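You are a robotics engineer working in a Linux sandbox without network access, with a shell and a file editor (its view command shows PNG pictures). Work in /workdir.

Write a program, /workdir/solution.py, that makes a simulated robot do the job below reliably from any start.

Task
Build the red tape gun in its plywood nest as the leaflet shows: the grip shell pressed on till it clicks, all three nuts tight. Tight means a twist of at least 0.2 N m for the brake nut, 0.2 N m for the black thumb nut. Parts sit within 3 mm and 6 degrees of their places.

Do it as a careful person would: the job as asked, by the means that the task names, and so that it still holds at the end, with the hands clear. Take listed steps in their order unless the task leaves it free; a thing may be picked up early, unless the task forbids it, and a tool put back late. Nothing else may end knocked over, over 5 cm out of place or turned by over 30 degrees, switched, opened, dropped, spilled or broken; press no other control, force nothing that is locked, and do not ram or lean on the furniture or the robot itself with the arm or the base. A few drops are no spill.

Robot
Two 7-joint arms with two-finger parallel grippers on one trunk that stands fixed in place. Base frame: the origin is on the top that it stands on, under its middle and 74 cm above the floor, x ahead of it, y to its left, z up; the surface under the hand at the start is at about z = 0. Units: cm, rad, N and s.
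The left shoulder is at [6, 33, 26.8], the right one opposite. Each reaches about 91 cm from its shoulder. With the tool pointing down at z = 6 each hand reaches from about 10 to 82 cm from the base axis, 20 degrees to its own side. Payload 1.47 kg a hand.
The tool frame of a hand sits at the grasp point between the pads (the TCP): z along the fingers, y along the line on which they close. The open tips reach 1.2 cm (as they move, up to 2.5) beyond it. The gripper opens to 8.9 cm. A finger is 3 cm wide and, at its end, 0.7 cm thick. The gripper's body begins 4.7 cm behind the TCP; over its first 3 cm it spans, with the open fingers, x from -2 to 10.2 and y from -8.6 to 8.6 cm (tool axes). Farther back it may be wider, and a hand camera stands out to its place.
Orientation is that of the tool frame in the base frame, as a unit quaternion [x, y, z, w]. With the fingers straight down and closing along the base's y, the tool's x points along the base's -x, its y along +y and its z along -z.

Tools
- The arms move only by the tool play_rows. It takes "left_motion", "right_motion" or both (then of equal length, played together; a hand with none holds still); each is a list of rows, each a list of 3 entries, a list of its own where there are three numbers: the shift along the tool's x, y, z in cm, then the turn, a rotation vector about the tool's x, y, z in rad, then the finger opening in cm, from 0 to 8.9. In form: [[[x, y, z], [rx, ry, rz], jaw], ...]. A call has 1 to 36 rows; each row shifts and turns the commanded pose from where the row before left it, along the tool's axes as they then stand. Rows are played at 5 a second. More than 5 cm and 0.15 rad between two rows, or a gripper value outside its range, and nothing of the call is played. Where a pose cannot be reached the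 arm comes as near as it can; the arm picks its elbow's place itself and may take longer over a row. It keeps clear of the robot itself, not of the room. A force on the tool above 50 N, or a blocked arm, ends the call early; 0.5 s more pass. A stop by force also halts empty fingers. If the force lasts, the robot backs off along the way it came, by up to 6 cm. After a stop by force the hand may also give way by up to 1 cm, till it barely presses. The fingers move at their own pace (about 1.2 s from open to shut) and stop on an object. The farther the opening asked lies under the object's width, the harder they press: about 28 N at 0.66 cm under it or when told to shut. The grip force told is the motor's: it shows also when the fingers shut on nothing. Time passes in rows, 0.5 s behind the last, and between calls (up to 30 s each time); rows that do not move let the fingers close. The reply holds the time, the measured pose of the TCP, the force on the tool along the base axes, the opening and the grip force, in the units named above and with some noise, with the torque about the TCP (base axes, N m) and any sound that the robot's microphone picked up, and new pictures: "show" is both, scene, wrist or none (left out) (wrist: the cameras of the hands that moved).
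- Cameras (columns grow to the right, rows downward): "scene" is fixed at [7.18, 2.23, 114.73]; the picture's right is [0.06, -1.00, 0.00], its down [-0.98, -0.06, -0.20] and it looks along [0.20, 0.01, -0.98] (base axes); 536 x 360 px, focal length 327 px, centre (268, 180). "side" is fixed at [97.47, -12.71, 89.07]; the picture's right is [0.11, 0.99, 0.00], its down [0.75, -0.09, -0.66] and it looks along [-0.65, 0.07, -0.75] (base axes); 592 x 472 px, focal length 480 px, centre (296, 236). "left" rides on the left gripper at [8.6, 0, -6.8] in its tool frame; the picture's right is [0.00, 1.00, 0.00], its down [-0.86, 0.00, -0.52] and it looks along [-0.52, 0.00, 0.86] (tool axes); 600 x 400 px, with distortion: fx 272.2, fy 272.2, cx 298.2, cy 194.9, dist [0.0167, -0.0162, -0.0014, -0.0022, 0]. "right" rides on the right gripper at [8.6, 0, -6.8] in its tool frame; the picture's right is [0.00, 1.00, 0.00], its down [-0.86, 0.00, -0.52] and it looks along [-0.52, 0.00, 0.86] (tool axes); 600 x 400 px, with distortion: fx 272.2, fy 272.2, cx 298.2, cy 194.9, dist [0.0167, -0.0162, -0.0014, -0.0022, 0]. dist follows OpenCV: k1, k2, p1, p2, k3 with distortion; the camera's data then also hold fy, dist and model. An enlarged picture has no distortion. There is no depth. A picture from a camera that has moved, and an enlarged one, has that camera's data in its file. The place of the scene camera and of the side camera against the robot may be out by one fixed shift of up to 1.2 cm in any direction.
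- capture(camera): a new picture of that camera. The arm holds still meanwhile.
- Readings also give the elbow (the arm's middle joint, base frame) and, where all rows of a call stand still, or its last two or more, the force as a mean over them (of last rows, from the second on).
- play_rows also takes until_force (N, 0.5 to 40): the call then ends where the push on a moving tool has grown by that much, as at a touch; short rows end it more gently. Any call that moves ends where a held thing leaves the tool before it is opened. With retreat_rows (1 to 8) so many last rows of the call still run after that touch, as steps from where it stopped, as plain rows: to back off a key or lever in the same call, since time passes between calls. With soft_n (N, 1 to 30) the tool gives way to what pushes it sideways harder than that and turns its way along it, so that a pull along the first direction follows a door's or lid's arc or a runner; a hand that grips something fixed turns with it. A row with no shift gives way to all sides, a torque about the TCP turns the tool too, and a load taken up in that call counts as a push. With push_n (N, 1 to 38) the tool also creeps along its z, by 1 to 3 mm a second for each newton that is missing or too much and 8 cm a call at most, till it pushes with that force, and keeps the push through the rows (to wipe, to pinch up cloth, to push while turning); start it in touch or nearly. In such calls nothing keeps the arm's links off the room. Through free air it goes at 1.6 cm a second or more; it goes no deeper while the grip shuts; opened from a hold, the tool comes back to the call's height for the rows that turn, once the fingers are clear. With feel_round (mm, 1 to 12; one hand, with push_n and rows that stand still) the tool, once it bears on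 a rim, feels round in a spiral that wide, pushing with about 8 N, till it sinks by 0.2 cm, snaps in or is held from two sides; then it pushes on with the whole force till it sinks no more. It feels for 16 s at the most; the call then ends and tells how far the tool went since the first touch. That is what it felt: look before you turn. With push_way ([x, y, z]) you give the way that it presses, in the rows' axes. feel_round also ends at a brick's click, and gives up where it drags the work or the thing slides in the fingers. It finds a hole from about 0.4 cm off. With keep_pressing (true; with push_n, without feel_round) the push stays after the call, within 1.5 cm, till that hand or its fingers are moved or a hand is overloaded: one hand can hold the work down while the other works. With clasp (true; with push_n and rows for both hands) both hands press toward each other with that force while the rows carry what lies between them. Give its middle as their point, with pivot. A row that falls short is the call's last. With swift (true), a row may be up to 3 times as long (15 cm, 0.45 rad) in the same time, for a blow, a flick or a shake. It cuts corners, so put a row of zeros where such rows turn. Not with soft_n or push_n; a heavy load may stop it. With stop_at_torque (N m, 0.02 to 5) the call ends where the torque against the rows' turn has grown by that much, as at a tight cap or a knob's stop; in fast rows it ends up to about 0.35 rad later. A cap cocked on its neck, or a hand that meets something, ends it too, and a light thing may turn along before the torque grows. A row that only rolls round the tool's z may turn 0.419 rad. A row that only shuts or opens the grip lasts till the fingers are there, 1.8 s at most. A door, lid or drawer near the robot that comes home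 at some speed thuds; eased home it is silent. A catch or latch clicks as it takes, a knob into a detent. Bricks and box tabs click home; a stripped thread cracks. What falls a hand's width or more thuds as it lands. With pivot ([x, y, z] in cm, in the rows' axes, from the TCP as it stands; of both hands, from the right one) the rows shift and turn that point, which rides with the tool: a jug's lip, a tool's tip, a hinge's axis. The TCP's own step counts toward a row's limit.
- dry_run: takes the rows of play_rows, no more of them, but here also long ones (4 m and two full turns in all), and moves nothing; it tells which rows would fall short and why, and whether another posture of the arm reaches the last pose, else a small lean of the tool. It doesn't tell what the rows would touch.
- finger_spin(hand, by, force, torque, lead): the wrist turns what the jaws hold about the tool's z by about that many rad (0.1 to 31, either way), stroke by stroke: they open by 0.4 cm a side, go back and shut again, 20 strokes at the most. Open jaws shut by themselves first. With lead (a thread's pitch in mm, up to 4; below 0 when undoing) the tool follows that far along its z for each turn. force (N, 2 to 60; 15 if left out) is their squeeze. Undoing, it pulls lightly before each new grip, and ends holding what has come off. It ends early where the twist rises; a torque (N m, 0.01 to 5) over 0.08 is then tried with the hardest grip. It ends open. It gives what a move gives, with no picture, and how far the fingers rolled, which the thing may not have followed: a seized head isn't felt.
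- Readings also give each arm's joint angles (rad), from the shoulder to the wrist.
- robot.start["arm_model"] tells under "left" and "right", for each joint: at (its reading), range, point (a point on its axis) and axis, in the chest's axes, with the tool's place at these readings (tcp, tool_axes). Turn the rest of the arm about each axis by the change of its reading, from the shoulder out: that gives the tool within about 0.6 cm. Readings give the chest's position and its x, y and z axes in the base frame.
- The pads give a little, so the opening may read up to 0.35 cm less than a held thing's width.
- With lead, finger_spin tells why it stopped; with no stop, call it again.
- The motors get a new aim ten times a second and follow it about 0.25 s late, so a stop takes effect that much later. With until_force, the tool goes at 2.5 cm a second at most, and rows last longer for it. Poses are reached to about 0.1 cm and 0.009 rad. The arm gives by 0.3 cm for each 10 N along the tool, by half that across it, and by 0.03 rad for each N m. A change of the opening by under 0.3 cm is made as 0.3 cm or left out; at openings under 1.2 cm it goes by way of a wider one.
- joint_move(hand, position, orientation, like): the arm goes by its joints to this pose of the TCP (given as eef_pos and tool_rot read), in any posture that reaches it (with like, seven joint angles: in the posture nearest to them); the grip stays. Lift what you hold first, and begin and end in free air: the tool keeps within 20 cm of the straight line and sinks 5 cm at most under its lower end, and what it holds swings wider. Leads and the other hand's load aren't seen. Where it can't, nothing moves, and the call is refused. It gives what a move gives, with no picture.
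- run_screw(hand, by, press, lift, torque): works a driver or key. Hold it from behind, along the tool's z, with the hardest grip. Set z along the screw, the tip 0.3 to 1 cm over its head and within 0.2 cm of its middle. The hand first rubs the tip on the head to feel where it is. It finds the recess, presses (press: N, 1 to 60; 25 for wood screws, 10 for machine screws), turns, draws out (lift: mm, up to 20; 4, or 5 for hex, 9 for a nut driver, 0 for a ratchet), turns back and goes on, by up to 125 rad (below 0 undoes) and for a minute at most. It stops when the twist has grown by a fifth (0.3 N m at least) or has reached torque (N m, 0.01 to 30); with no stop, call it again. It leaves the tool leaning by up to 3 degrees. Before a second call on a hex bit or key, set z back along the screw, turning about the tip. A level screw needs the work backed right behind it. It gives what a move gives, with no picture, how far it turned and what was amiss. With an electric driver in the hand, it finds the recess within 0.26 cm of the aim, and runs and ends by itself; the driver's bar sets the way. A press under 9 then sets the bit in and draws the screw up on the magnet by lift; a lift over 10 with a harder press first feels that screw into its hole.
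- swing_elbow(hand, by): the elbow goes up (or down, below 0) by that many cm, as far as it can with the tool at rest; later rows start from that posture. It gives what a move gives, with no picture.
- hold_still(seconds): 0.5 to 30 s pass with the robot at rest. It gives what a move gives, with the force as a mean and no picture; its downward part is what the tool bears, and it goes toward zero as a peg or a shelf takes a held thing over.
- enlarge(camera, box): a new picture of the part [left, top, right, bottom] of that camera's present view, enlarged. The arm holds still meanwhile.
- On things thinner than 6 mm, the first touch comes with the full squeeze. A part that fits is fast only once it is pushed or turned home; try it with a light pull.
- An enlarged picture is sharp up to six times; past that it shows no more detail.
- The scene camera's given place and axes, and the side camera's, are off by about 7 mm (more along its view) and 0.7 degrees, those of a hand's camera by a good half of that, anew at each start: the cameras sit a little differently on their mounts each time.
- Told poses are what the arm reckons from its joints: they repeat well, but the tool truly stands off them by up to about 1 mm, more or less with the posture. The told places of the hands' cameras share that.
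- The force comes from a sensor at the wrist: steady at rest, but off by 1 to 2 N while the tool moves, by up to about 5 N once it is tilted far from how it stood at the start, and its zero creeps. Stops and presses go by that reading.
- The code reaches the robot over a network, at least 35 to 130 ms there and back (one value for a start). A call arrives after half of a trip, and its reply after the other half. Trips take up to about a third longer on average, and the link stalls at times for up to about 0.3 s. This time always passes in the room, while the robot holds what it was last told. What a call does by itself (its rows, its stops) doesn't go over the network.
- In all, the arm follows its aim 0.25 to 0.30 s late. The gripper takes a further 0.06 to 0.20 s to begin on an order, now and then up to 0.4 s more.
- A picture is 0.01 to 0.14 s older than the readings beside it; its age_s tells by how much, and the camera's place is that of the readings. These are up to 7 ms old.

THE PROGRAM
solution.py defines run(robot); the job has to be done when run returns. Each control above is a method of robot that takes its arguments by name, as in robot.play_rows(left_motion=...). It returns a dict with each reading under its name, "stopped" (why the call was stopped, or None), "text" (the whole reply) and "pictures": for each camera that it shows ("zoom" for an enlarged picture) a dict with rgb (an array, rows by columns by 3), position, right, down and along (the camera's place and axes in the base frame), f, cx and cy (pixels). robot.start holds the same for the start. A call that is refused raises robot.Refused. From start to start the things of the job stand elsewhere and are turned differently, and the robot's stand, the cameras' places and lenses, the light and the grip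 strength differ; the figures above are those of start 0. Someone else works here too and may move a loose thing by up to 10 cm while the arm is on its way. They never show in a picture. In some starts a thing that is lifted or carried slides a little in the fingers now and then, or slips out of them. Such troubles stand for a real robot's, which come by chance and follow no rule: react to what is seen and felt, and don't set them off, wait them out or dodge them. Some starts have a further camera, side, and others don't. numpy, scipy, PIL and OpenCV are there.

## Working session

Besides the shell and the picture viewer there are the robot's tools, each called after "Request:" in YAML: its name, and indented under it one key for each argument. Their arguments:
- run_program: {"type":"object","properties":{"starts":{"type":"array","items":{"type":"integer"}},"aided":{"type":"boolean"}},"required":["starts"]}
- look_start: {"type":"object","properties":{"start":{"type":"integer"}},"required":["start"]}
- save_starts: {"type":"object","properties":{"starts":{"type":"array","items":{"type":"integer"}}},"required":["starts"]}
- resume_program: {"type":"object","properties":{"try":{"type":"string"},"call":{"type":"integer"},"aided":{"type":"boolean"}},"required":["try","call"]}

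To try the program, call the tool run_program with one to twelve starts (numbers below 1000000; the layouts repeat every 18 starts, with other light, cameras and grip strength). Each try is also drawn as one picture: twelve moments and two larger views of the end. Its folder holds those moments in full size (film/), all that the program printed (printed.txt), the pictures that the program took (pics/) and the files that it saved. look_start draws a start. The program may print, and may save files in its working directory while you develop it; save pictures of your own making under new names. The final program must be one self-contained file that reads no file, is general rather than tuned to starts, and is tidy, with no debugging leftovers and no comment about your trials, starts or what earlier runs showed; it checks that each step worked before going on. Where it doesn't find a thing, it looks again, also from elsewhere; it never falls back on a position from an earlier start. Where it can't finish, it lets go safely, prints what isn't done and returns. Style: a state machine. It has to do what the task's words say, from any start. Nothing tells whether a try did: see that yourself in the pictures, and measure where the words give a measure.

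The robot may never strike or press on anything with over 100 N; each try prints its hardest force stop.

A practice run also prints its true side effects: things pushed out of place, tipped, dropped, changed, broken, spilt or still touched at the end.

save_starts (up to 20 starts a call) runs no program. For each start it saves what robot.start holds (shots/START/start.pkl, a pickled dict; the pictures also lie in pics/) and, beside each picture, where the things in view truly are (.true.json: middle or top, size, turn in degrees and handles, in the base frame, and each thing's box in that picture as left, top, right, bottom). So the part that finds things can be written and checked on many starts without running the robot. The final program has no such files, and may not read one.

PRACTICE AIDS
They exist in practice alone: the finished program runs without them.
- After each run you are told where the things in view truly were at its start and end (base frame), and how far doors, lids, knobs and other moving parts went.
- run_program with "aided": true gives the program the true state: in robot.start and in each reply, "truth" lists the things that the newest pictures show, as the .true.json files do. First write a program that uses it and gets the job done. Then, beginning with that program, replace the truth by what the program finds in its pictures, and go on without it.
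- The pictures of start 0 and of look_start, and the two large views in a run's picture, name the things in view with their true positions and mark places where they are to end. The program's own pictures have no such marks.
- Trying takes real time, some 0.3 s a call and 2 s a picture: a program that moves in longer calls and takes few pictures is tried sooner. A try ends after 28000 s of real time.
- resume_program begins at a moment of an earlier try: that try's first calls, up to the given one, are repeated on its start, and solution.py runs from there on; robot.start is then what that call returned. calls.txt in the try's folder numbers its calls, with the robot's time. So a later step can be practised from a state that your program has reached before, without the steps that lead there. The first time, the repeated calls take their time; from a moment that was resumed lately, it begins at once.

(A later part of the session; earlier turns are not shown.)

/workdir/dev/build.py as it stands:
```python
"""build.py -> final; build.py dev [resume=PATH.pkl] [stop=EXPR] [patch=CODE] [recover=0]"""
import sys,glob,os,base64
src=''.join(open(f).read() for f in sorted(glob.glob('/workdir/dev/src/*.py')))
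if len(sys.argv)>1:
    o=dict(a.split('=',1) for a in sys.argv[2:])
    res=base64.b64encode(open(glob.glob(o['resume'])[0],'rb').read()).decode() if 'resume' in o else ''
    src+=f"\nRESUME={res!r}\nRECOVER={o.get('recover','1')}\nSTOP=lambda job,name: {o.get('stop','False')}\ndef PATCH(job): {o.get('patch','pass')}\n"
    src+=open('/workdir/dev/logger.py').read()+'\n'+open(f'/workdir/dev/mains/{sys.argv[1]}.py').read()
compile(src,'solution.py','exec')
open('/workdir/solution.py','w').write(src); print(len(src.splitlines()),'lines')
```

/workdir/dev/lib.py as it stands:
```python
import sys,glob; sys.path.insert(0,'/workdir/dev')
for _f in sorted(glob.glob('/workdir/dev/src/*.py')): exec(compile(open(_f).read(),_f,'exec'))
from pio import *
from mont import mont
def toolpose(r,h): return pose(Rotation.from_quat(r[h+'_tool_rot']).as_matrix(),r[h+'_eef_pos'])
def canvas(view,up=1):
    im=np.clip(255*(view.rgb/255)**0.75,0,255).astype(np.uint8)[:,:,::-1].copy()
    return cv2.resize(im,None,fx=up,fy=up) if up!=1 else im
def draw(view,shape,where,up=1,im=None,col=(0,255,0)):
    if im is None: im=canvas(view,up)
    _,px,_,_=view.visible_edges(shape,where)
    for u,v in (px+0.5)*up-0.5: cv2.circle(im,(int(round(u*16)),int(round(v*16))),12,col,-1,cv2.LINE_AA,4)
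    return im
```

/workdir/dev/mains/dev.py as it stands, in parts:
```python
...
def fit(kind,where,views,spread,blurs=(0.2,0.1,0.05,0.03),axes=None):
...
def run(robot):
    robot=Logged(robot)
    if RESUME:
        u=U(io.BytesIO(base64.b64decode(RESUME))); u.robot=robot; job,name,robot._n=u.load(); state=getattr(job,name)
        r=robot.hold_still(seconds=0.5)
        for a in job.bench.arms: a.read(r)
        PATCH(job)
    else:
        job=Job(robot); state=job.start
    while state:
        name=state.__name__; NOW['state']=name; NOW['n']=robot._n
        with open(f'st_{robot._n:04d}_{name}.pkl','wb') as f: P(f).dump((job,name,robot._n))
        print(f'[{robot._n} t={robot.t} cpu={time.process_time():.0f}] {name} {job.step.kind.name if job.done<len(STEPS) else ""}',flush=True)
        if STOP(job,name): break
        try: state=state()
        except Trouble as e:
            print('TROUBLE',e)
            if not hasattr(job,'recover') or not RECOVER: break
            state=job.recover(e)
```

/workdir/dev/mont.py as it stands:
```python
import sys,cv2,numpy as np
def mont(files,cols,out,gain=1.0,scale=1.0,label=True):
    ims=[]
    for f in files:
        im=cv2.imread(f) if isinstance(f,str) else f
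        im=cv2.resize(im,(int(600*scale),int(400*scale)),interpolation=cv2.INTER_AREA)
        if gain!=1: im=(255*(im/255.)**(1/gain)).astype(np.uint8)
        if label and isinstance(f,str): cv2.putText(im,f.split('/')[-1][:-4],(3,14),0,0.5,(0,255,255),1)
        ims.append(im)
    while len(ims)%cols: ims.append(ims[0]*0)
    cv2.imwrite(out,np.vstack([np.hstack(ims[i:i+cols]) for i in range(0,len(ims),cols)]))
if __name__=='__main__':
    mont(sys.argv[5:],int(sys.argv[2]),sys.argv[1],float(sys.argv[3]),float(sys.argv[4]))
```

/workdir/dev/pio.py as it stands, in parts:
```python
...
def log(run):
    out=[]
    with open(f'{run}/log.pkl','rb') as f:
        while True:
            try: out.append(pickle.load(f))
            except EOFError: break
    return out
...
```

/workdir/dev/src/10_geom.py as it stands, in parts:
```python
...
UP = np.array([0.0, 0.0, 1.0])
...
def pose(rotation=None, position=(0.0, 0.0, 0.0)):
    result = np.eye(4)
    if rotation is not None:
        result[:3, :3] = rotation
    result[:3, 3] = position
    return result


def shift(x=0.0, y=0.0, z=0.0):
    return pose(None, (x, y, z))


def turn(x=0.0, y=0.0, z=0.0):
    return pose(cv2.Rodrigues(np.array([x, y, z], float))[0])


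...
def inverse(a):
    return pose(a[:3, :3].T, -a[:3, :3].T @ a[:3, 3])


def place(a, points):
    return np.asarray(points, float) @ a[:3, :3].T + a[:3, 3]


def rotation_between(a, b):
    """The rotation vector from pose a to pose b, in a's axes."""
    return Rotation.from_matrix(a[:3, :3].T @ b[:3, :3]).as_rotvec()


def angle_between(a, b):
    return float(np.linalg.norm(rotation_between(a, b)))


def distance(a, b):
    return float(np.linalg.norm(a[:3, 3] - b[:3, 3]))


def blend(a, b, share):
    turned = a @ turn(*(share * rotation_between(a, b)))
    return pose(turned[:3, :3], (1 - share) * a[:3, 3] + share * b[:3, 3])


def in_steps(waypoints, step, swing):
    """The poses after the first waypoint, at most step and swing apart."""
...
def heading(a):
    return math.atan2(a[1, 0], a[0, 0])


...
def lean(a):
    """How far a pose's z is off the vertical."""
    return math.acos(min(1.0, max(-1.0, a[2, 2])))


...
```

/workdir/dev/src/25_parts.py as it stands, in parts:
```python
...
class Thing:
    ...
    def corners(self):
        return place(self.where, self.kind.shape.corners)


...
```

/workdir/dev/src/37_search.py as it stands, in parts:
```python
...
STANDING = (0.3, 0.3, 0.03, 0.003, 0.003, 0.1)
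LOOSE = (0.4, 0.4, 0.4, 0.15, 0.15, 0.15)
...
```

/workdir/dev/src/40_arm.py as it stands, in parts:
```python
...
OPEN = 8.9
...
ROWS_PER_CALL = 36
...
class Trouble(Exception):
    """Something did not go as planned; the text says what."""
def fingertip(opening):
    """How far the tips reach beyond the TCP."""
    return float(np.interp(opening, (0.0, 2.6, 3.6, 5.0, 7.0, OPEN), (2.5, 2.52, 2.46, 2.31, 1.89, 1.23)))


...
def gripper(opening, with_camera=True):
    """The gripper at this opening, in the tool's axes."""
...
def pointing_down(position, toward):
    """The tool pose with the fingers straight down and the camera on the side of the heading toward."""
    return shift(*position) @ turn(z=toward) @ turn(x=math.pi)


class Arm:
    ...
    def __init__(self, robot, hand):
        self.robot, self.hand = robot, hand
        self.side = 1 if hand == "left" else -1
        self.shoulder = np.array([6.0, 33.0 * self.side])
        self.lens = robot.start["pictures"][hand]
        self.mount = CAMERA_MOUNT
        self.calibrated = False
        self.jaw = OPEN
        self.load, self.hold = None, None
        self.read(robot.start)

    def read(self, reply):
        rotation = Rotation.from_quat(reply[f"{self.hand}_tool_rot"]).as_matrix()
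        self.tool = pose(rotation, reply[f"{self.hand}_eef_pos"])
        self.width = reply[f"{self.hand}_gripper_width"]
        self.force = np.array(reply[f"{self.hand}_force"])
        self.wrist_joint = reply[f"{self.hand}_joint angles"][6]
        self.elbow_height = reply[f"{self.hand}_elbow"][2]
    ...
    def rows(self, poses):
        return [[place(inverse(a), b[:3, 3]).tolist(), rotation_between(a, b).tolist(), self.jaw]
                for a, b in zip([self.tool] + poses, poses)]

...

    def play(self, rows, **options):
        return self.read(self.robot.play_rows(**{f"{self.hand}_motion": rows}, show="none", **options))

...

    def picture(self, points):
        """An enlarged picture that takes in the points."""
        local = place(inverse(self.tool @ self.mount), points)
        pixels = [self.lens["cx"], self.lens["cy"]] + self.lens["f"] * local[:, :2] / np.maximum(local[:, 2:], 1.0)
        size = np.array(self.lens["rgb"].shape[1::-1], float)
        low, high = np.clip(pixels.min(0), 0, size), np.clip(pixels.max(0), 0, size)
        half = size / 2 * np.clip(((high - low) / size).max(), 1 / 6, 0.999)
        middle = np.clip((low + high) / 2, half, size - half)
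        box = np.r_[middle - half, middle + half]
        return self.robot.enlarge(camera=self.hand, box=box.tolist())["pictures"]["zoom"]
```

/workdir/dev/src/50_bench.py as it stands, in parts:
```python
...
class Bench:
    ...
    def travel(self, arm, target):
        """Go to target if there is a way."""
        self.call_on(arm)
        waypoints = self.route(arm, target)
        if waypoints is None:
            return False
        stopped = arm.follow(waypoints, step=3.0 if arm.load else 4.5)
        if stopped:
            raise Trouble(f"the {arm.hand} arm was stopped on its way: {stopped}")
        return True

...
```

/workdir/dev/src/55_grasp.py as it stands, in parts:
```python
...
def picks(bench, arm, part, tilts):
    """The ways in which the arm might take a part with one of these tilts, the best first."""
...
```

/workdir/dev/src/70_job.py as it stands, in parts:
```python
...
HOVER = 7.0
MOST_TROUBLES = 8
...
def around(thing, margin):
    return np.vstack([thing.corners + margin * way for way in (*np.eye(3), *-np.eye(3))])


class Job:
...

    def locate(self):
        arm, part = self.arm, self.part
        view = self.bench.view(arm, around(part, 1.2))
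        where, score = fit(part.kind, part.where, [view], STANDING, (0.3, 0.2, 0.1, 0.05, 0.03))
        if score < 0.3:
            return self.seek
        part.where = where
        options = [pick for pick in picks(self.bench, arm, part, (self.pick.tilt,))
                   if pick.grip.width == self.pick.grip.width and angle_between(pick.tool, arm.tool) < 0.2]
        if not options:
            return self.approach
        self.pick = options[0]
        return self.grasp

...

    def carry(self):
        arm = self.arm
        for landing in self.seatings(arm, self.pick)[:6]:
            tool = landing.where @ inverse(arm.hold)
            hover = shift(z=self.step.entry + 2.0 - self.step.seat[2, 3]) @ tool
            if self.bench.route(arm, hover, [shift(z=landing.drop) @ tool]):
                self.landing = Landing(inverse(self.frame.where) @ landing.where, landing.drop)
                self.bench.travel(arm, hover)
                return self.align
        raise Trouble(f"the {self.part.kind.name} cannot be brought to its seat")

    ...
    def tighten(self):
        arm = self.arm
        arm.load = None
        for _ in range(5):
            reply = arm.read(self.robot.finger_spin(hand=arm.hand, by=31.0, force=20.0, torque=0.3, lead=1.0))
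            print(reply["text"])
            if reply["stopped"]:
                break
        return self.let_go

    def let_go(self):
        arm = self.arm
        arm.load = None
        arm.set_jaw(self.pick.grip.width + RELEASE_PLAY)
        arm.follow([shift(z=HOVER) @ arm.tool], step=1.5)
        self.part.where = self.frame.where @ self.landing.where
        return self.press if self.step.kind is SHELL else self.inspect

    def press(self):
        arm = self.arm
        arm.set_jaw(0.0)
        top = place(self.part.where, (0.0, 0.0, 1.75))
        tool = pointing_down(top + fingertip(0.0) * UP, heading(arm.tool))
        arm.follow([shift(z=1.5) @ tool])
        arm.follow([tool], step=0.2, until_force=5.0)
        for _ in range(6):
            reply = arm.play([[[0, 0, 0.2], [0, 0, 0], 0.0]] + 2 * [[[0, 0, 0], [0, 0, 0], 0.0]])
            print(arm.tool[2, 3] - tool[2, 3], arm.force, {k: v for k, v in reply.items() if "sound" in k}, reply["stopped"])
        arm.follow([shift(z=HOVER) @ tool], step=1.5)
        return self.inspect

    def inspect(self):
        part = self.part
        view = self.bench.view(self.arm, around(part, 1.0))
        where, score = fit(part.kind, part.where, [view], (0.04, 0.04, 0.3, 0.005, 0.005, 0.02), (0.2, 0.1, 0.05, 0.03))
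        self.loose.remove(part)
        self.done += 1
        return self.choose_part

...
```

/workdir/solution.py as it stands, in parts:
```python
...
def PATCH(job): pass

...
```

View /workdir/pics/m.png

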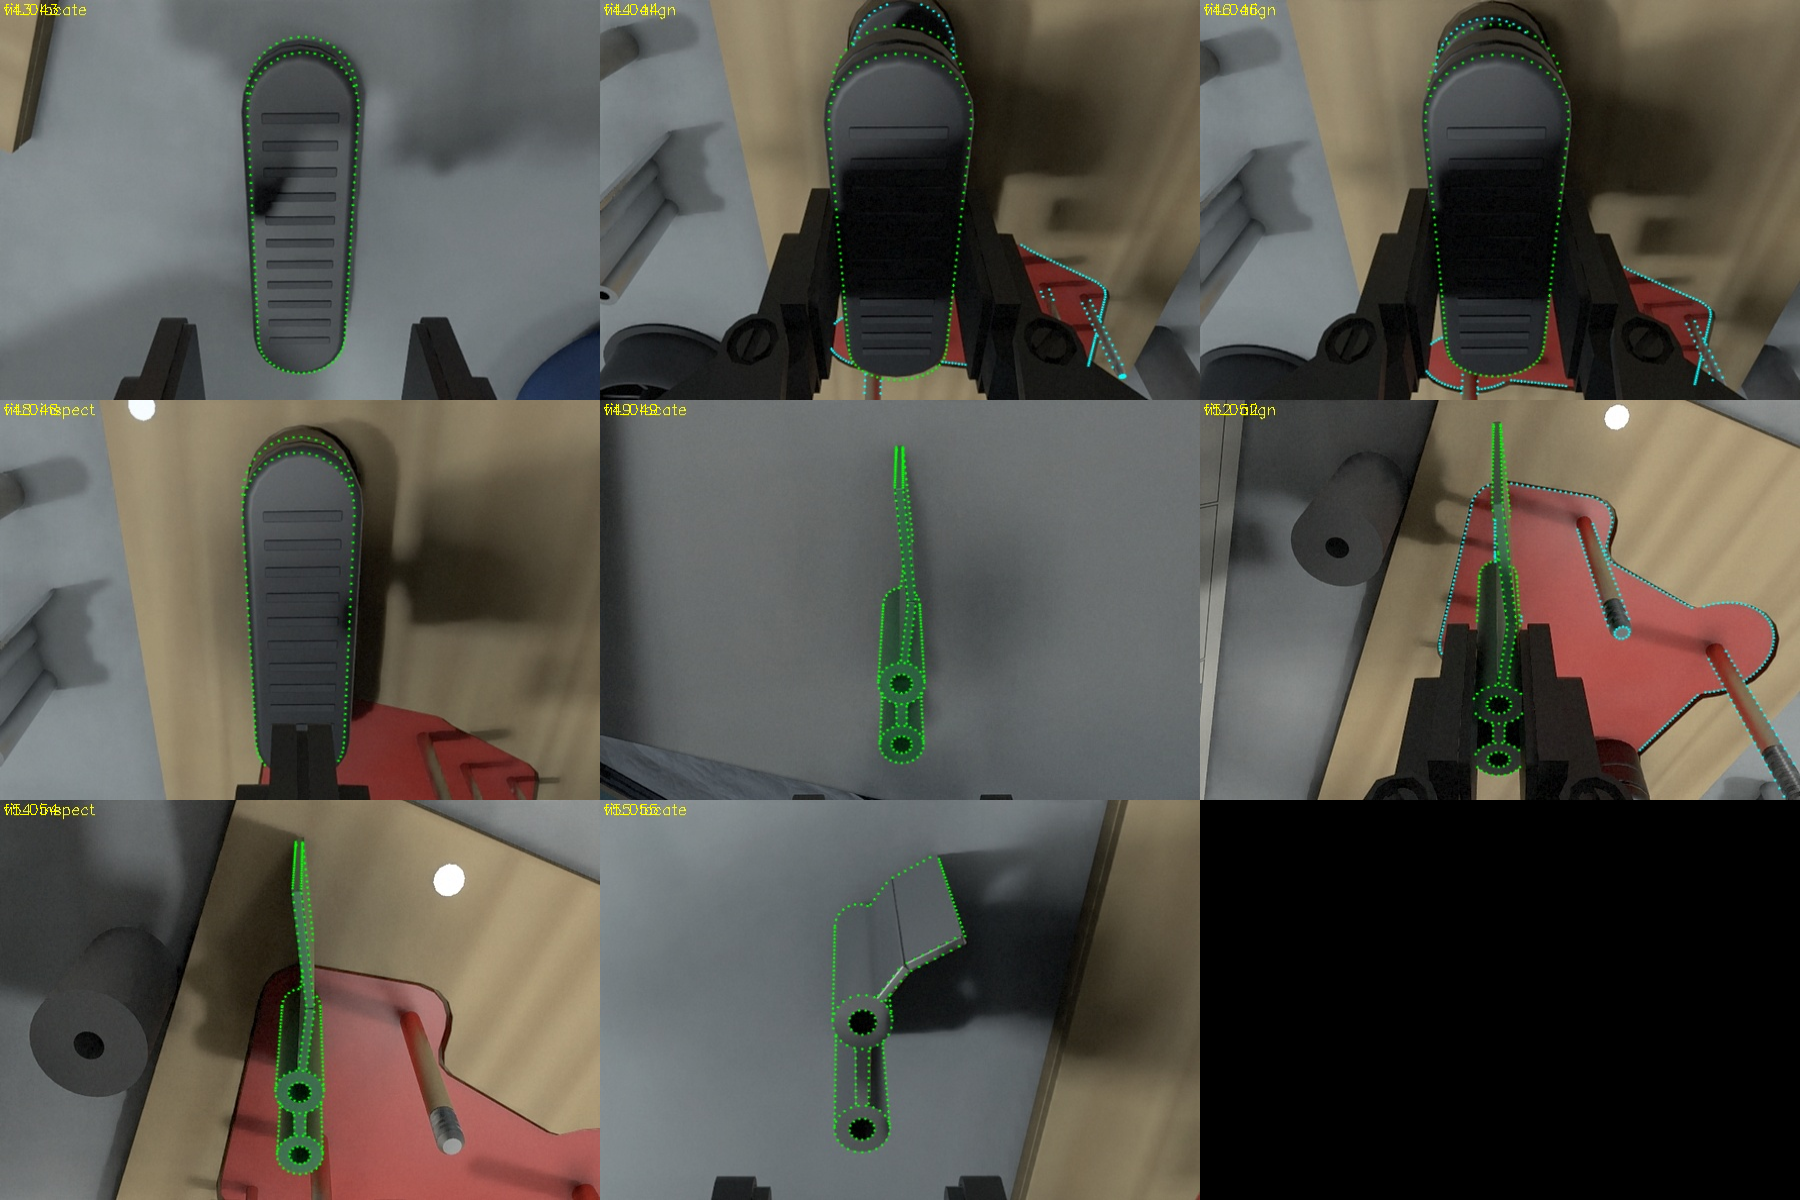

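```bash
cd /workdir && python - <<'E'
exec(open('/workdir/dev/lib.py').read())
np.set_printoptions(suppress=True,linewidth=200,precision=3)
L=log('/workdir/runs/013_start0')
C={h:toolpose(L[0][2],h) for h in('left','right')}
for n,k,r in L[1:]:
    if n!='play_rows': continue
    for h in C:
        if h+'_motion' in k:
            for s,t,j in k[h+'_motion']: C[h]=C[h]@shift(*s)@turn(*t)
            m=toolpose(r,h)
            if r['n']>140 or r['n']<30: print(r['n'],h[0],len(k[h+'_motion']),(m[:3,3]-C[h][:3,3]).round(2),(m[:3,:3]@rotation_between(C[h],m)).round(3),np.array(r[h+'_joint angles']),r[h+'_elbow'][2],'STOP'*bool(r['stopped']))
E
```

```text
1 l 3 [-0.01  0.06  0.04] [ 0.     0.    -0.002] [ 1.047 -0.414 -0.304  2.044 -0.12   1.494 -2.365] 55.59 
2 r 3 [ 0.04 -0.02  0.04] [0. 0. 0.] [ 1.34  -0.663 -0.675  2.082 -0.396  1.602 -2.377] 52.4 
4 r 27 [0.09 0.03 0.13] [0.002 0.002 0.005] [ 0.093 -0.908 -0.744  2.1   -0.574  1.765 -0.951] 47.9 
6 l 7 [-0.01  0.07  0.  ] [ 0.     0.    -0.002] [ 1.094 -0.62  -0.063  2.035 -0.037  1.726 -2.105] 53.7 
9 l 27 [-0.08 -0.01 -0.08] [-0.002 -0.002  0.004] [-0.068 -0.817 -0.698  2.121 -0.489  1.689 -1.047] 49.8 
11 r 27 [ 0.01 -0.    0.09] [0.002 0.    0.003] [ 1.417 -0.616 -0.691  2.351 -0.391  1.309 -2.21 ] 53.11 
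14 r 15 [ 0.03 -0.09  0.05] [ 0.002  0.003 -0.   ] [ 1.365  0.007 -0.545  1.869  0.007  1.269 -0.749] 56.12 
17 r 15 [ 0.04 -0.07  0.05] [ 0.002  0.001 -0.   ] [ 1.094 -0.305 -0.557  2.402 -0.19   1.007  0.661] 56.1 
20 r 15 [-0.01 -0.08  0.13] [-0.003 -0.    -0.002] [ 0.616 -0.593 -0.44   2.353 -0.253  1.344  1.876] 53.7 
23 r 36 [ 0.13 -0.04  0.04] [ 0.004  0.003 -0.003] [ 1.848 -0.911 -1.115  2.457 -0.819  1.307 -1.789] 46.59 
24 r 3 [ 0.06 -0.07 -0.02] [ 0.003  0.002 -0.002] [ 1.885 -0.911 -1.194  2.499 -0.881  1.244 -1.887] 46.31 
27 r 27 [-0.04  0.02  0.01] [-0.002 -0.001  0.001] [ 0.33  -1.101 -0.759  2.079 -0.717  1.918 -0.77 ] 43.5 
29 l 30 [0.05 0.02 0.01] [0.004 0.    0.004] [ 1.262  0.293 -0.276  1.574  0.08   1.292 -2.166] 53.39 
141 r 21 [0.3  0.13 0.23] [ 0.004 -0.003 -0.003] [ 2.117 -0.723 -1.018  2.52  -0.665  1.154  0.642] 50.6 
144 r 27 [-0.07  0.06 -0.16] [ 0.009 -0.004 -0.007] [ 0.777 -1.461 -0.646  2.012 -0.932  2.304 -0.438] 34.2 
146 l 33 [ 0.16 -0.12 -0.08] [0.001 0.003 0.001] [ 0.597 -0.023  0.911  2.288  0.021  0.874 -1.649] 56.21 
149 l 33 [ 0.2  -0.06 -0.08] [0.002 0.001 0.002] [-0.098 -0.506  1.36   2.332  0.592  1.012  1.792] 53.02 
152 l 30 [ 0.16 -0.08 -0.02] [-0.     0.001 -0.001] [-0.532 -0.611 -0.459  2.142 -0.257  1.562 -1.316] 53.5 
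155 r 14 [ 0.13  0.22 -0.01] [ 0.004 -0.004 -0.002] [ 0.899 -1.466 -1.133  2.964 -1.127  1.546  0.302] 32.09 
157 r 2 [ 0.09  0.14 -0.01] [ 0.    -0.004  0.003] [ 0.894 -1.452 -1.175  2.969 -1.166  1.524  0.3  ] 32.29 
158 r 3 [ 0.15  0.26 -0.03] [ 0.006 -0.005 -0.003] [ 0.897 -1.395 -1.435  3.    -1.408  1.412  0.328] 32.6 
159 r 2 [ 0.16  0.21 -0.03] [ 0.004 -0.005  0.002] [ 0.906 -1.374 -1.484  3.    -1.459  1.391  0.33 ] 32.99 
160 r 2 [ 0.15  0.22 -0.02] [ 0.004 -0.005  0.002] [ 0.904 -1.374 -1.484  3.002 -1.461  1.391  0.33 ] 32.99 
161 r 6 [0.17 0.12 0.05] [ 0.008 -0.007 -0.004] [ 0.897 -1.464 -1.133  2.953 -1.119  1.539  0.3  ] 32.21 
164 r 21 [0.2  0.08 0.11] [ 0.005 -0.002 -0.003] [ 2.381 -0.92  -1.525  2.445 -1.082  1.117  0.009] 44.71 
167 r 2 [0.23 0.08 0.14] [ 0.005 -0.007 -0.004] [ 2.382 -0.92  -1.543  2.452 -1.107  1.093  0.024] 44.71 
168 r 2 [0.23 0.14 0.14] [ 0.001 -0.001 -0.004] [ 2.396 -0.923 -1.566  2.449 -1.11   1.086  0.023] 44.5 
171 r 2 [0.24 0.15 0.15] [ 0.002 -0.003 -0.002] [ 2.407 -0.911 -1.574  2.456 -1.126  1.08   0.031] 44.7 
172 r 8 [0.28 0.18 0.4 ] [ 0.005 -0.005  0.002] [ 2.419 -0.911 -1.599  2.457 -1.141  1.065  0.037] 44.6 STOP
173 r 3 [0.35 0.2  0.68] [ 0.009 -0.007 -0.004] [ 2.423 -0.911 -1.611  2.459 -1.148  1.056  0.044] 44.59 
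174 r 2 [0.36 0.2  0.69] [ 0.009 -0.007 -0.004] [ 2.424 -0.911 -1.611  2.457 -1.147  1.058  0.044] 44.59 
175 r 6 [0.23 0.1  0.41] [ 0.009 -0.007 -0.004] [ 2.311 -0.906 -1.375  2.424 -0.984  1.203 -0.021] 45.68 
176 r 2 [0.23 0.11 0.4 ] [ 0.009 -0.007 -0.004] [ 2.311 -0.906 -1.375  2.424 -0.984  1.203 -0.021] 45.68 
177 r 3 [0.27 0.07 0.43] [ 0.003 -0.004 -0.002] [ 2.374 -0.908 -1.517  2.447 -1.072  1.114  0.009] 45.1 
178 r 9 [0.29 0.11 0.66] [ 0.008 -0.003 -0.001] [ 2.395 -0.908 -1.564  2.454 -1.105  1.075  0.021] 44.92 STOP
179 r 3 [0.3  0.15 0.85] [ 0.005 -0.003 -0.001] [ 2.396 -0.908 -1.566  2.452 -1.105  1.075  0.021] 44.92 
180 r 3 [0.31 0.16 1.04] [ 0.005 -0.003  0.   ] [ 2.398 -0.906 -1.567  2.452 -1.103  1.077  0.019] 44.9 
181 r 3 [0.33 0.18 1.24] [ 0.003 -0.002  0.   ] [ 2.4   -0.906 -1.567  2.45  -1.103  1.075  0.019] 44.9 
182 r 3 [0.34 0.23 1.41] [ 0.006 -0.004 -0.002] [ 2.402 -0.904 -1.569  2.45  -1.105  1.073  0.023] 44.9 
183 r 3 [0.34 0.23 1.61] [ 0.006 -0.004 -0.002] [ 2.402 -0.904 -1.569  2.45  -1.105  1.073  0.023] 44.89 
184 r 3 [0.34 0.21 1.75] [ 0.003 -0.004 -0.002] [ 2.403 -0.902 -1.573  2.45  -1.107  1.072  0.023] 44.9 
185 r 6 [0.28 0.05 0.62] [ 0.006 -0.002 -0.002] [ 2.297 -0.908 -1.368  2.424 -0.972  1.199 -0.033] 45.72 
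188 r 25 [0.05 0.07 0.43] [ 0.003 -0.006 -0.004] [ 0.709 -1.403 -0.672  2.021 -0.902  2.238 -0.49 ] 35.68 
191 l 24 [ 0.17 -0.07 -0.13] [0.003 0.004 0.   ] [ 0.169  0.538 -0.066  1.609  0.037  0.998 -2.768] 49.27 
193 l 2 [ 0.21 -0.08 -0.1 ] [ 0.005  0.004 -0.003] [ 0.168  0.548 -0.065  1.621  0.037  0.976 -2.768] 49.1 
194 l 3 [ 0.21 -0.09 -0.04] [-0.004  0.003  0.003] [ 0.182  0.62  -0.082  1.662  0.07   0.862 -2.782] 47.59 
195 l 2 [ 0.24 -0.07 -0.06] [-0.003  0.003 -0.   ] [ 0.183  0.639 -0.082  1.665  0.061  0.841 -2.782] 47.19 
196 l 2 [ 0.24 -0.07 -0.05] [-0.003  0.003 -0.   ] [ 0.183  0.639 -0.082  1.665  0.061  0.841 -2.782] 47.19 
197 l 6 [ 0.15 -0.06 -0.13] [-0.001  0.004 -0.003] [ 0.178  0.531 -0.075  1.623  0.042  0.991 -2.77 ] 49.4 
200 l 36 [ 0.23 -0.07 -0.05] [-0.002  0.004  0.   ] [ 0.586  0.775  0.562  1.328 -0.419  1.155 -0.019] 44.59 
201 l 1 [ 0.21 -0.04 -0.1 ] [-0.001  0.005  0.   ] [ 0.586  0.777  0.562  1.328 -0.419  1.159 -0.019] 44.59 
204 l 2 [ 0.15 -0.11 -0.12] [-0.002  0.005  0.005] [ 0.581  0.777  0.56   1.349 -0.419  1.133 -0.01 ] 44.57 
205 l 2 [ 0.21 -0.05 -0.07] [-0.004  0.004 -0.001] [ 0.578  0.782  0.56   1.354 -0.422  1.124 -0.019] 44.5 
208 l 2 [ 0.24 -0.06 -0.14] [-0.002  0.002  0.001] [ 0.585  0.791  0.555  1.351 -0.426  1.122 -0.012] 44.19 
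209 l 7 [ 0.27 -0.05 -0.1 ] [-0.001  0.     0.002] [ 0.585  0.799  0.552  1.36  -0.429  1.105 -0.01 ] 44.01 
210 l 10 [ 0.24 -0.1   0.06] [-0.002 -0.002  0.003] [ 0.592  0.841  0.531  1.386 -0.449  1.037  0.002] 43.01 
211 l 2 [ 0.22 -0.02 -0.08] [-0.002  0.005  0.003] [ 0.588  0.845  0.534  1.384 -0.443  1.038 -0.003] 42.89 
212 l 6 [ 0.22 -0.08 -0.08] [-0.002  0.008  0.003] [ 0.585  0.759  0.562  1.319 -0.394  1.18  -0.031] 44.98 
215 l 31 [ 0.17 -0.15  0.02] [0.001 0.003 0.003] [-0.873 -0.552 -0.232  2.15  -0.119  1.525 -1.47 ] 54.41 
218 r 21 [0.25 0.1  0.65] [ 0.005 -0.002 -0.002] [ 2.021 -0.826 -1.021  2.742 -0.787  1.075 -0.037] 48.7 
220 r 2 [ 0.23 -0.    0.69] [ 0.007  0.    -0.006] [ 2.023 -0.801 -1.054  2.754 -0.806  1.033 -0.038] 49.1 
221 r 3 [0.37 0.06 0.7 ] [ 0.005 -0.003 -0.004] [ 2.126 -0.644 -1.255  2.791 -0.906  0.817 -0.012] 51.18 
222 r 2 [0.32 0.12 0.61] [ 0.003 -0.007 -0.001] [ 2.162 -0.6   -1.306  2.8   -0.92   0.759 -0.002] 51.78 
223 r 2 [0.33 0.12 0.61] [ 0.003 -0.007 -0.001] [ 2.162 -0.6   -1.306  2.8   -0.92   0.759 -0.002] 51.78 
```

```bash
cd /workdir && python - <<'E'
p='dev/src/40_arm.py'; s=open(p).read()
s=s.replace('''        self.load, self.hold = None, None
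        self.read(robot.start)

    def read(self, reply):
        rotation = Rotation.from_quat(reply[f"{self.hand}_tool_rot"]).as_matrix()
        self.tool = pose(rotation, reply[f"{self.hand}_eef_pos"])
''','''        self.load, self.hold = None, None
        self.heard = []
        self.read(robot.start)

    def read(self, reply):
        rotation = Rotation.from_quat(reply[f"{self.hand}_tool_rot"]).as_matrix()
        self.tool = self.aim = pose(rotation, reply[f"{self.hand}_eef_pos"])
        self.heard += [reply["heard"]] if "heard" in reply else []
''')
s=s.replace('''                for a, b in zip([self.tool] + poses, poses)]''','''                for a, b in zip([self.aim] + poses, poses)]''')
a=s.index('    def play(self'); b=s.index('    def picture(self')
s=s[:a]+'''    def play(self, poses, **options):
        """One row to each pose; gives why the call ended early, if it did.

        Rows are relative to the arm's aim, which is not told. It is kept here, and drawn toward the measured
        pose while nothing pushes the hand off it.
        """
        rows = {f"{self.hand}_motion": self.rows(poses)}
        stopped = self.read(self.robot.play_rows(**rows, show="none", **options))["stopped"]
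        if not stopped and np.linalg.norm(self.force) > 3.0:
            self.aim = poses[-1]
        elif not stopped and distance(self.tool, poses[-1]) < 0.2:
            self.aim = blend(poses[-1], self.tool, 0.3)
        return stopped

    def follow(self, waypoints, step=4.0, **options):
        """Move through the waypoints by at most step a row; gives why the move ended early, if it did."""
        poses = in_steps([self.aim] + waypoints, step, 0.14)
        poses += poses[-1:]
        for first in range(0, len(poses), ROWS_PER_CALL):
            stopped = self.play(poses[first:first + ROWS_PER_CALL], **options)
            if stopped:
                return stopped
        return None

    def move(self, waypoints, step=4.0):
        """Follow waypoints on which nothing is expected to be in the way."""
        stopped = self.follow(waypoints, step)
        if stopped:
            raise Trouble(f"the {self.hand} arm was stopped on its way: {stopped}")

    def rise(self, height):
        self.move([shift(z=height) @ self.tool], step=1.5)

    def set_jaw(self, opening):
        self.jaw = float(np.clip(opening, 0.0, OPEN))
        self.play([self.aim] * 2)

'''+s[b:]
open(p,'w').write(s)
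p='dev/src/50_bench.py'; s=open(p).read()
s=s.replace('''        stopped = arm.follow(waypoints, step=3.0 if arm.load else 4.5)
        if stopped:
            raise Trouble(f"the {arm.hand} arm was stopped on its way: {stopped}")
''','''        arm.move(waypoints, step=3.0 if arm.load else 4.5)
''')
open(p,'w').write(s)
p='dev/src/70_job.py'; s=open(p).read()
a=s.index('    def locate(self'); b=s.index('    def carry(self')
s=s[:a]+'''    def sight_part(self, blurs):
        """Fit the loose part to a new picture; false if it is not where it was."""
        part = self.part
        view = self.bench.view(self.arm, around(part, 1.2))
        where, score = fit(part.kind, part.where, [view], STANDING if lean(part.where) < 0.01 else LOOSE, blurs)
        if score > 0.3:
            part.where = where
        return score > 0.3

    def locate(self):
        arm, part = self.arm, self.part
        for rise in (None, self.clear_height()):
            if rise:
                arm.move([shift(z=rise) @ self.pick.tool])
            if not self.sight_part((0.3, 0.2, 0.1, 0.05, 0.03)):
                return self.seek
            options = [pick for pick in picks(self.bench, arm, part, (self.pick.tilt,))
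                       if pick.grip.width == self.pick.grip.width and angle_between(pick.tool, arm.tool) < 0.14]
            if not options:
                return self.approach
            self.pick = options[0]
        return self.grasp

    def clear_height(self):
        """How far above its grasp the hand's tips are clear of the part."""
        tips = Thing(gripper(round(self.pick.opening, 1)), self.pick.tool).corners[:, 2].min()
        return self.part.corners[:, 2].max() + 1.0 - tips

    def grasp(self):
        arm, part, pick = self.arm, self.part, self.pick
        arm.move([shift(z=self.clear_height() - 0.5) @ pick.tool])
        if arm.follow([pick.tool], step=0.4, until_force=5.0):
            raise Trouble(f"the fingers met something on their way to the {part.kind.name}")
        pick.hold = inverse(arm.tool) @ pick.tool @ pick.hold
        arm.set_jaw(0.0)
        if not -0.45 < arm.width - pick.grip.width < 0.25:
            raise Trouble(f"the fingers did not close on the {part.kind.name}")
        arm.load, arm.hold = part, pick.hold
        arm.rise(HOVER)
        return self.carry

'''+s[b:]
s=s.replace('''        pick.hold = inverse(arm.tool) @ pick.tool @ pick.hold
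''','''        missed = place(inverse(arm.tool), pick.tool[:3, 3])
        pick.hold = shift(missed[0], 0.0, missed[2]) @ pick.hold
''')
a=s.index('    def press(self'); b=s.index('    def inspect(self')
s=s[:a]+'''    def press(self):
        arm = self.arm
        arm.set_jaw(0.0)
        top = place(self.part.where, (0.0, 0.0, 1.75))
        tool = pointing_down(top + fingertip(0.0) * UP, heading(arm.tool))
        arm.move([shift(z=1.5) @ tool])
        arm.follow([tool], step=0.2, until_force=5.0)
        while not arm.heard and arm.force[2] < 46.0:
            deeper = min(0.3, 0.035 * (47.5 - arm.force[2]))
            if arm.play([shift(*(0.01 * arm.force[:2]), -deeper) @ arm.aim] * 3):
                break
            print(arm.tool[2, 3] - tool[2, 3], arm.force)
        arm.move([shift(z=HOVER) @ tool], step=1.5)
        return self.inspect

'''+s[b:]
s=s.replace('''        arm.follow([shift(z=HOVER) @ arm.tool], step=1.5)
        self.part.where =''','''        arm.rise(HOVER)
        self.part.where =''')
s=s.replace('''            print(reply["text"])
            if reply["stopped"]:
                break
''','''            print([l for l in reply["text"].split("\\n") if not l.startswith(("chest", "left_" if arm.hand == "right" else "right_"))], reply["stopped"])
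            if reply["stopped"] or "twist" in reply["text"]:
                break
''')
s+='''
    def recover(self, trouble):
        self.troubles += 1
        if self.troubles > MOST_TROUBLES:
            return None
        arm = self.arm
        if arm.load and abs(arm.width - self.pick.grip.width) < 0.45:
            arm.rise(3.0)
            return self.carry
        arm.load = None
        arm.set_jaw(self.pick.opening)
        arm.rise(HOVER)
        return self.seek
'''
open(p,'w').write(s)
E
python dev/build.py dev resume=runs/013_start0/st_0213_approach.pkl 'patch=[setattr(a,"heard",[]) for a in job.bench.arms]' 2>&1 | tail -1; sed -i 's/        for a in job.bench.arms: a.read(r)\n        PATCH(job)//' dev/mains/dev.py; python - <<'E'
p='/workdir/dev/mains/dev.py'; s=open(p).read()
s=s.replace('''        for a in job.bench.arms: a.read(r)
        PATCH(job)
''','''        PATCH(job)
        for a in job.bench.arms: a.read(r)
''')
open(p,'w').write(s)
E
python dev/build.py dev resume=runs/013_start0/st_0213_approach.pkl 'patch=[setattr(a,"heard",[]) for a in job.bench.arms]'
```

```text
1657 lines
1657 lines
```

Request:
resume_program:
  try: "013_start0"
  call: 213
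  aided: true

```text
start 0: the program ran to its end; ended at 899 s after 611 calls; force stops 0; side effects: none; picture: runs/014_start0/film.png
truly, at the start (base frame, cm): brake pad middle [27.5, 23.0, 2.0], turned -90.0 degrees; tape hub middle [18.5, -22.3, 2.0], turned 118.0 degrees; blue tape roll middle [25.2, -52.4, 2.4], turned -86.0 degrees; brake spring middle [12.7, -10.4, 0.6], turned 148.0 degrees; brass washer middle [27.5, 11.2, 2.0], turned -90.0 degrees; tape guide middle [22.2, -7.6, 2.5], turned 26.0 degrees; tape wiper middle [63.6, 25.7, 2.5], turned 176.0 degrees; rubber roller middle [47.8, -19.3, 2.5], turned -171.0 degrees; spacer sleeve middle [39.5, 29.0, 2.6], turned 145.0 degrees; spacer sleeve middle [22.2, -1.5, 2.6], turned -153.0 degrees; side plate middle [42.0, -35.4, 1.4], turned -105.0 degrees; brake nut middle [51.0, -50.6, 0.8], turned -79.0 degrees; black thumb nut middle [37.2, -55.4, 0.8], turned -158.0 degrees; black thumb nut middle [15.7, -45.7, 0.8], turned -65.0 degrees; grip shell middle [27.6, -35.7, 0.9], turned -155.0 degrees; peg board middle [35.8, 17.0, 1.2], turned -90.0 degrees
truly, at the end (base frame, cm): brake pad middle [27.5, 23.0, 2.0], turned -90.0 degrees; tape hub middle [18.5, -22.3, 2.0], turned 118.0 degrees; blue tape roll middle [25.2, -52.4, 2.4], turned -86.0 degrees; brake spring middle [12.7, -10.4, 0.6], turned 148.0 degrees; brass washer middle [27.5, 11.2, 2.0], turned -90.0 degrees; tape guide middle [41.4, -14.4, 3.7], turned -90.0 degrees; tape wiper middle [43.2, -21.7, 3.9], turned -91.0 degrees; rubber roller middle [40.7, -16.5, 3.7], turned -177.0 degrees; spacer sleeve middle [37.9, -11.5, 3.8], turned 108.0 degrees; spacer sleeve middle [39.8, -21.4, 3.8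], turned 161.0 degrees; side plate middle [40.6, -16.4, 6.6], turned -90.0 degrees; brake nut middle [51.0, -50.6, 0.8], turned -79.0 degrees; black thumb nut middle [37.2, -55.4, 0.8], turned -158.0 degrees; black thumb nut middle [15.7, -45.7, 0.8], turned -65.0 degrees; grip shell middle [32.8, -5.2, 3.6], turned -90.0 degrees; short divider middle [28.0, -70.5, 3.9], turned -90.0 degrees
5.47 
   mv r to z=10.44 err=[-0.04 -0.02  0.03] rot=[ 0.002 -0.001 -0.001] F=[ 0.1  0.8 -1. ] w=5.47 
   fit side plate v37 s=0.50 d=[0.01 0.08 0.04] r=[-0.002 -0.008 -0.015]
   fit frame v37 s=0.67 d=[ 0.17 -0.02 -0.01] r=[ 0.    -0.001 -0.004]
   mv r to z=10.02 err=[-0.02  0.   -0.03] rot=[ 0.003 -0.004  0.004] F=[ 0.   0.7 -1. ] w=5.47 
[355 t=606.0 cpu=9] lower side plate
   mv r to z=9.12 err=[ 0.    0.03 -0.02] rot=[-0.004  0.005  0.002] F=[ 0.3  0.8 -0.9] w=5.47 
   mv r to z=8.22 err=[ 0.03 -0.02  0.06] rot=[-0.005  0.004  0.004] F=[ 0.4  0.7 -0.9] w=5.47 
[357 t=609.6 cpu=9] let_go side plate
[359 t=612.6 cpu=9] inspect side plate
   fit side plate v39 s=0.55 d=[ 0.04 -0.02 -0.08] r=[-0.005 -0.    -0.006]
[360 t=612.6 cpu=9] choose_part black thumb nut
[360 t=612.6 cpu=9] approach black thumb nut
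TROUBLE no hand can take the black thumb nut
[400 t=626.9 cpu=12] seek black thumb nut
   search black thumb nut [ 15.6 -45.7   0.7] 0.0 0
[411 t=644.5 cpu=13] approach black thumb nut
TROUBLE no hand can take the black thumb nut
[451 t=657.3 cpu=16] seek black thumb nut
   search black thumb nut [ 15.7 -45.8   0.7] 0.0 0
[462 t=674.9 cpu=16] approach black thumb nut
TROUBLE no hand can take the black thumb nut
[502 t=687.9 cpu=20] seek black thumb nut
   search black thumb nut [ 15.7 -45.7   0.7] 0.0 0
[513 t=705.5 cpu=20] approach black thumb nut
TROUBLE no hand can take the black thumb nut
[553 t=718.6 cpu=24] seek black thumb nut
   confirm black thumb nut [ 15.7 -45.8  -0. ] 0.67
   search black thumb nut [ 15.7 -45.8   0.7] 0.0 1
[570 t=747.7 cpu=25] approach black thumb nut
TROUBLE no hand can take the black thumb nut
[610 t=760.0 cpu=28] seek black thumb nut
   search black thumb nut [ 15.7 -45.8   0.8] 0.0 0
[621 t=777.6 cpu=29] approach black thumb nut
TROUBLE no hand can take the black thumb nut
[661 t=790.4 cpu=32] seek black thumb nut
   search black thumb nut [ 15.7 -45.7   0.7] 0.0 0
[672 t=808.0 cpu=32] approach black thumb nut
TROUBLE no hand can take the black thumb nut
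[712 t=820.5 cpu=35] seek black thumb nut
   confirm black thumb nut [ 15.7 -45.7  -0. ] 0.66
   search black thumb nut [ 15.7 -45.8   0.7] 0.0 1
[729 t=849.8 cpu=36] approach black thumb nut
TROUBLE no hand can take the black thumb nut
[769 t=861.3 cpu=39] seek black thumb nut
   confirm black thumb nut [ 15.7 -45.8  -0. ] 0.66
   search black thumb nut [ 15.7 -45.8   0.8] 0.0 1
[786 t=890.5 cpu=40] approach black thumb nut
TROUBLE no hand can take the black thumb nut
```

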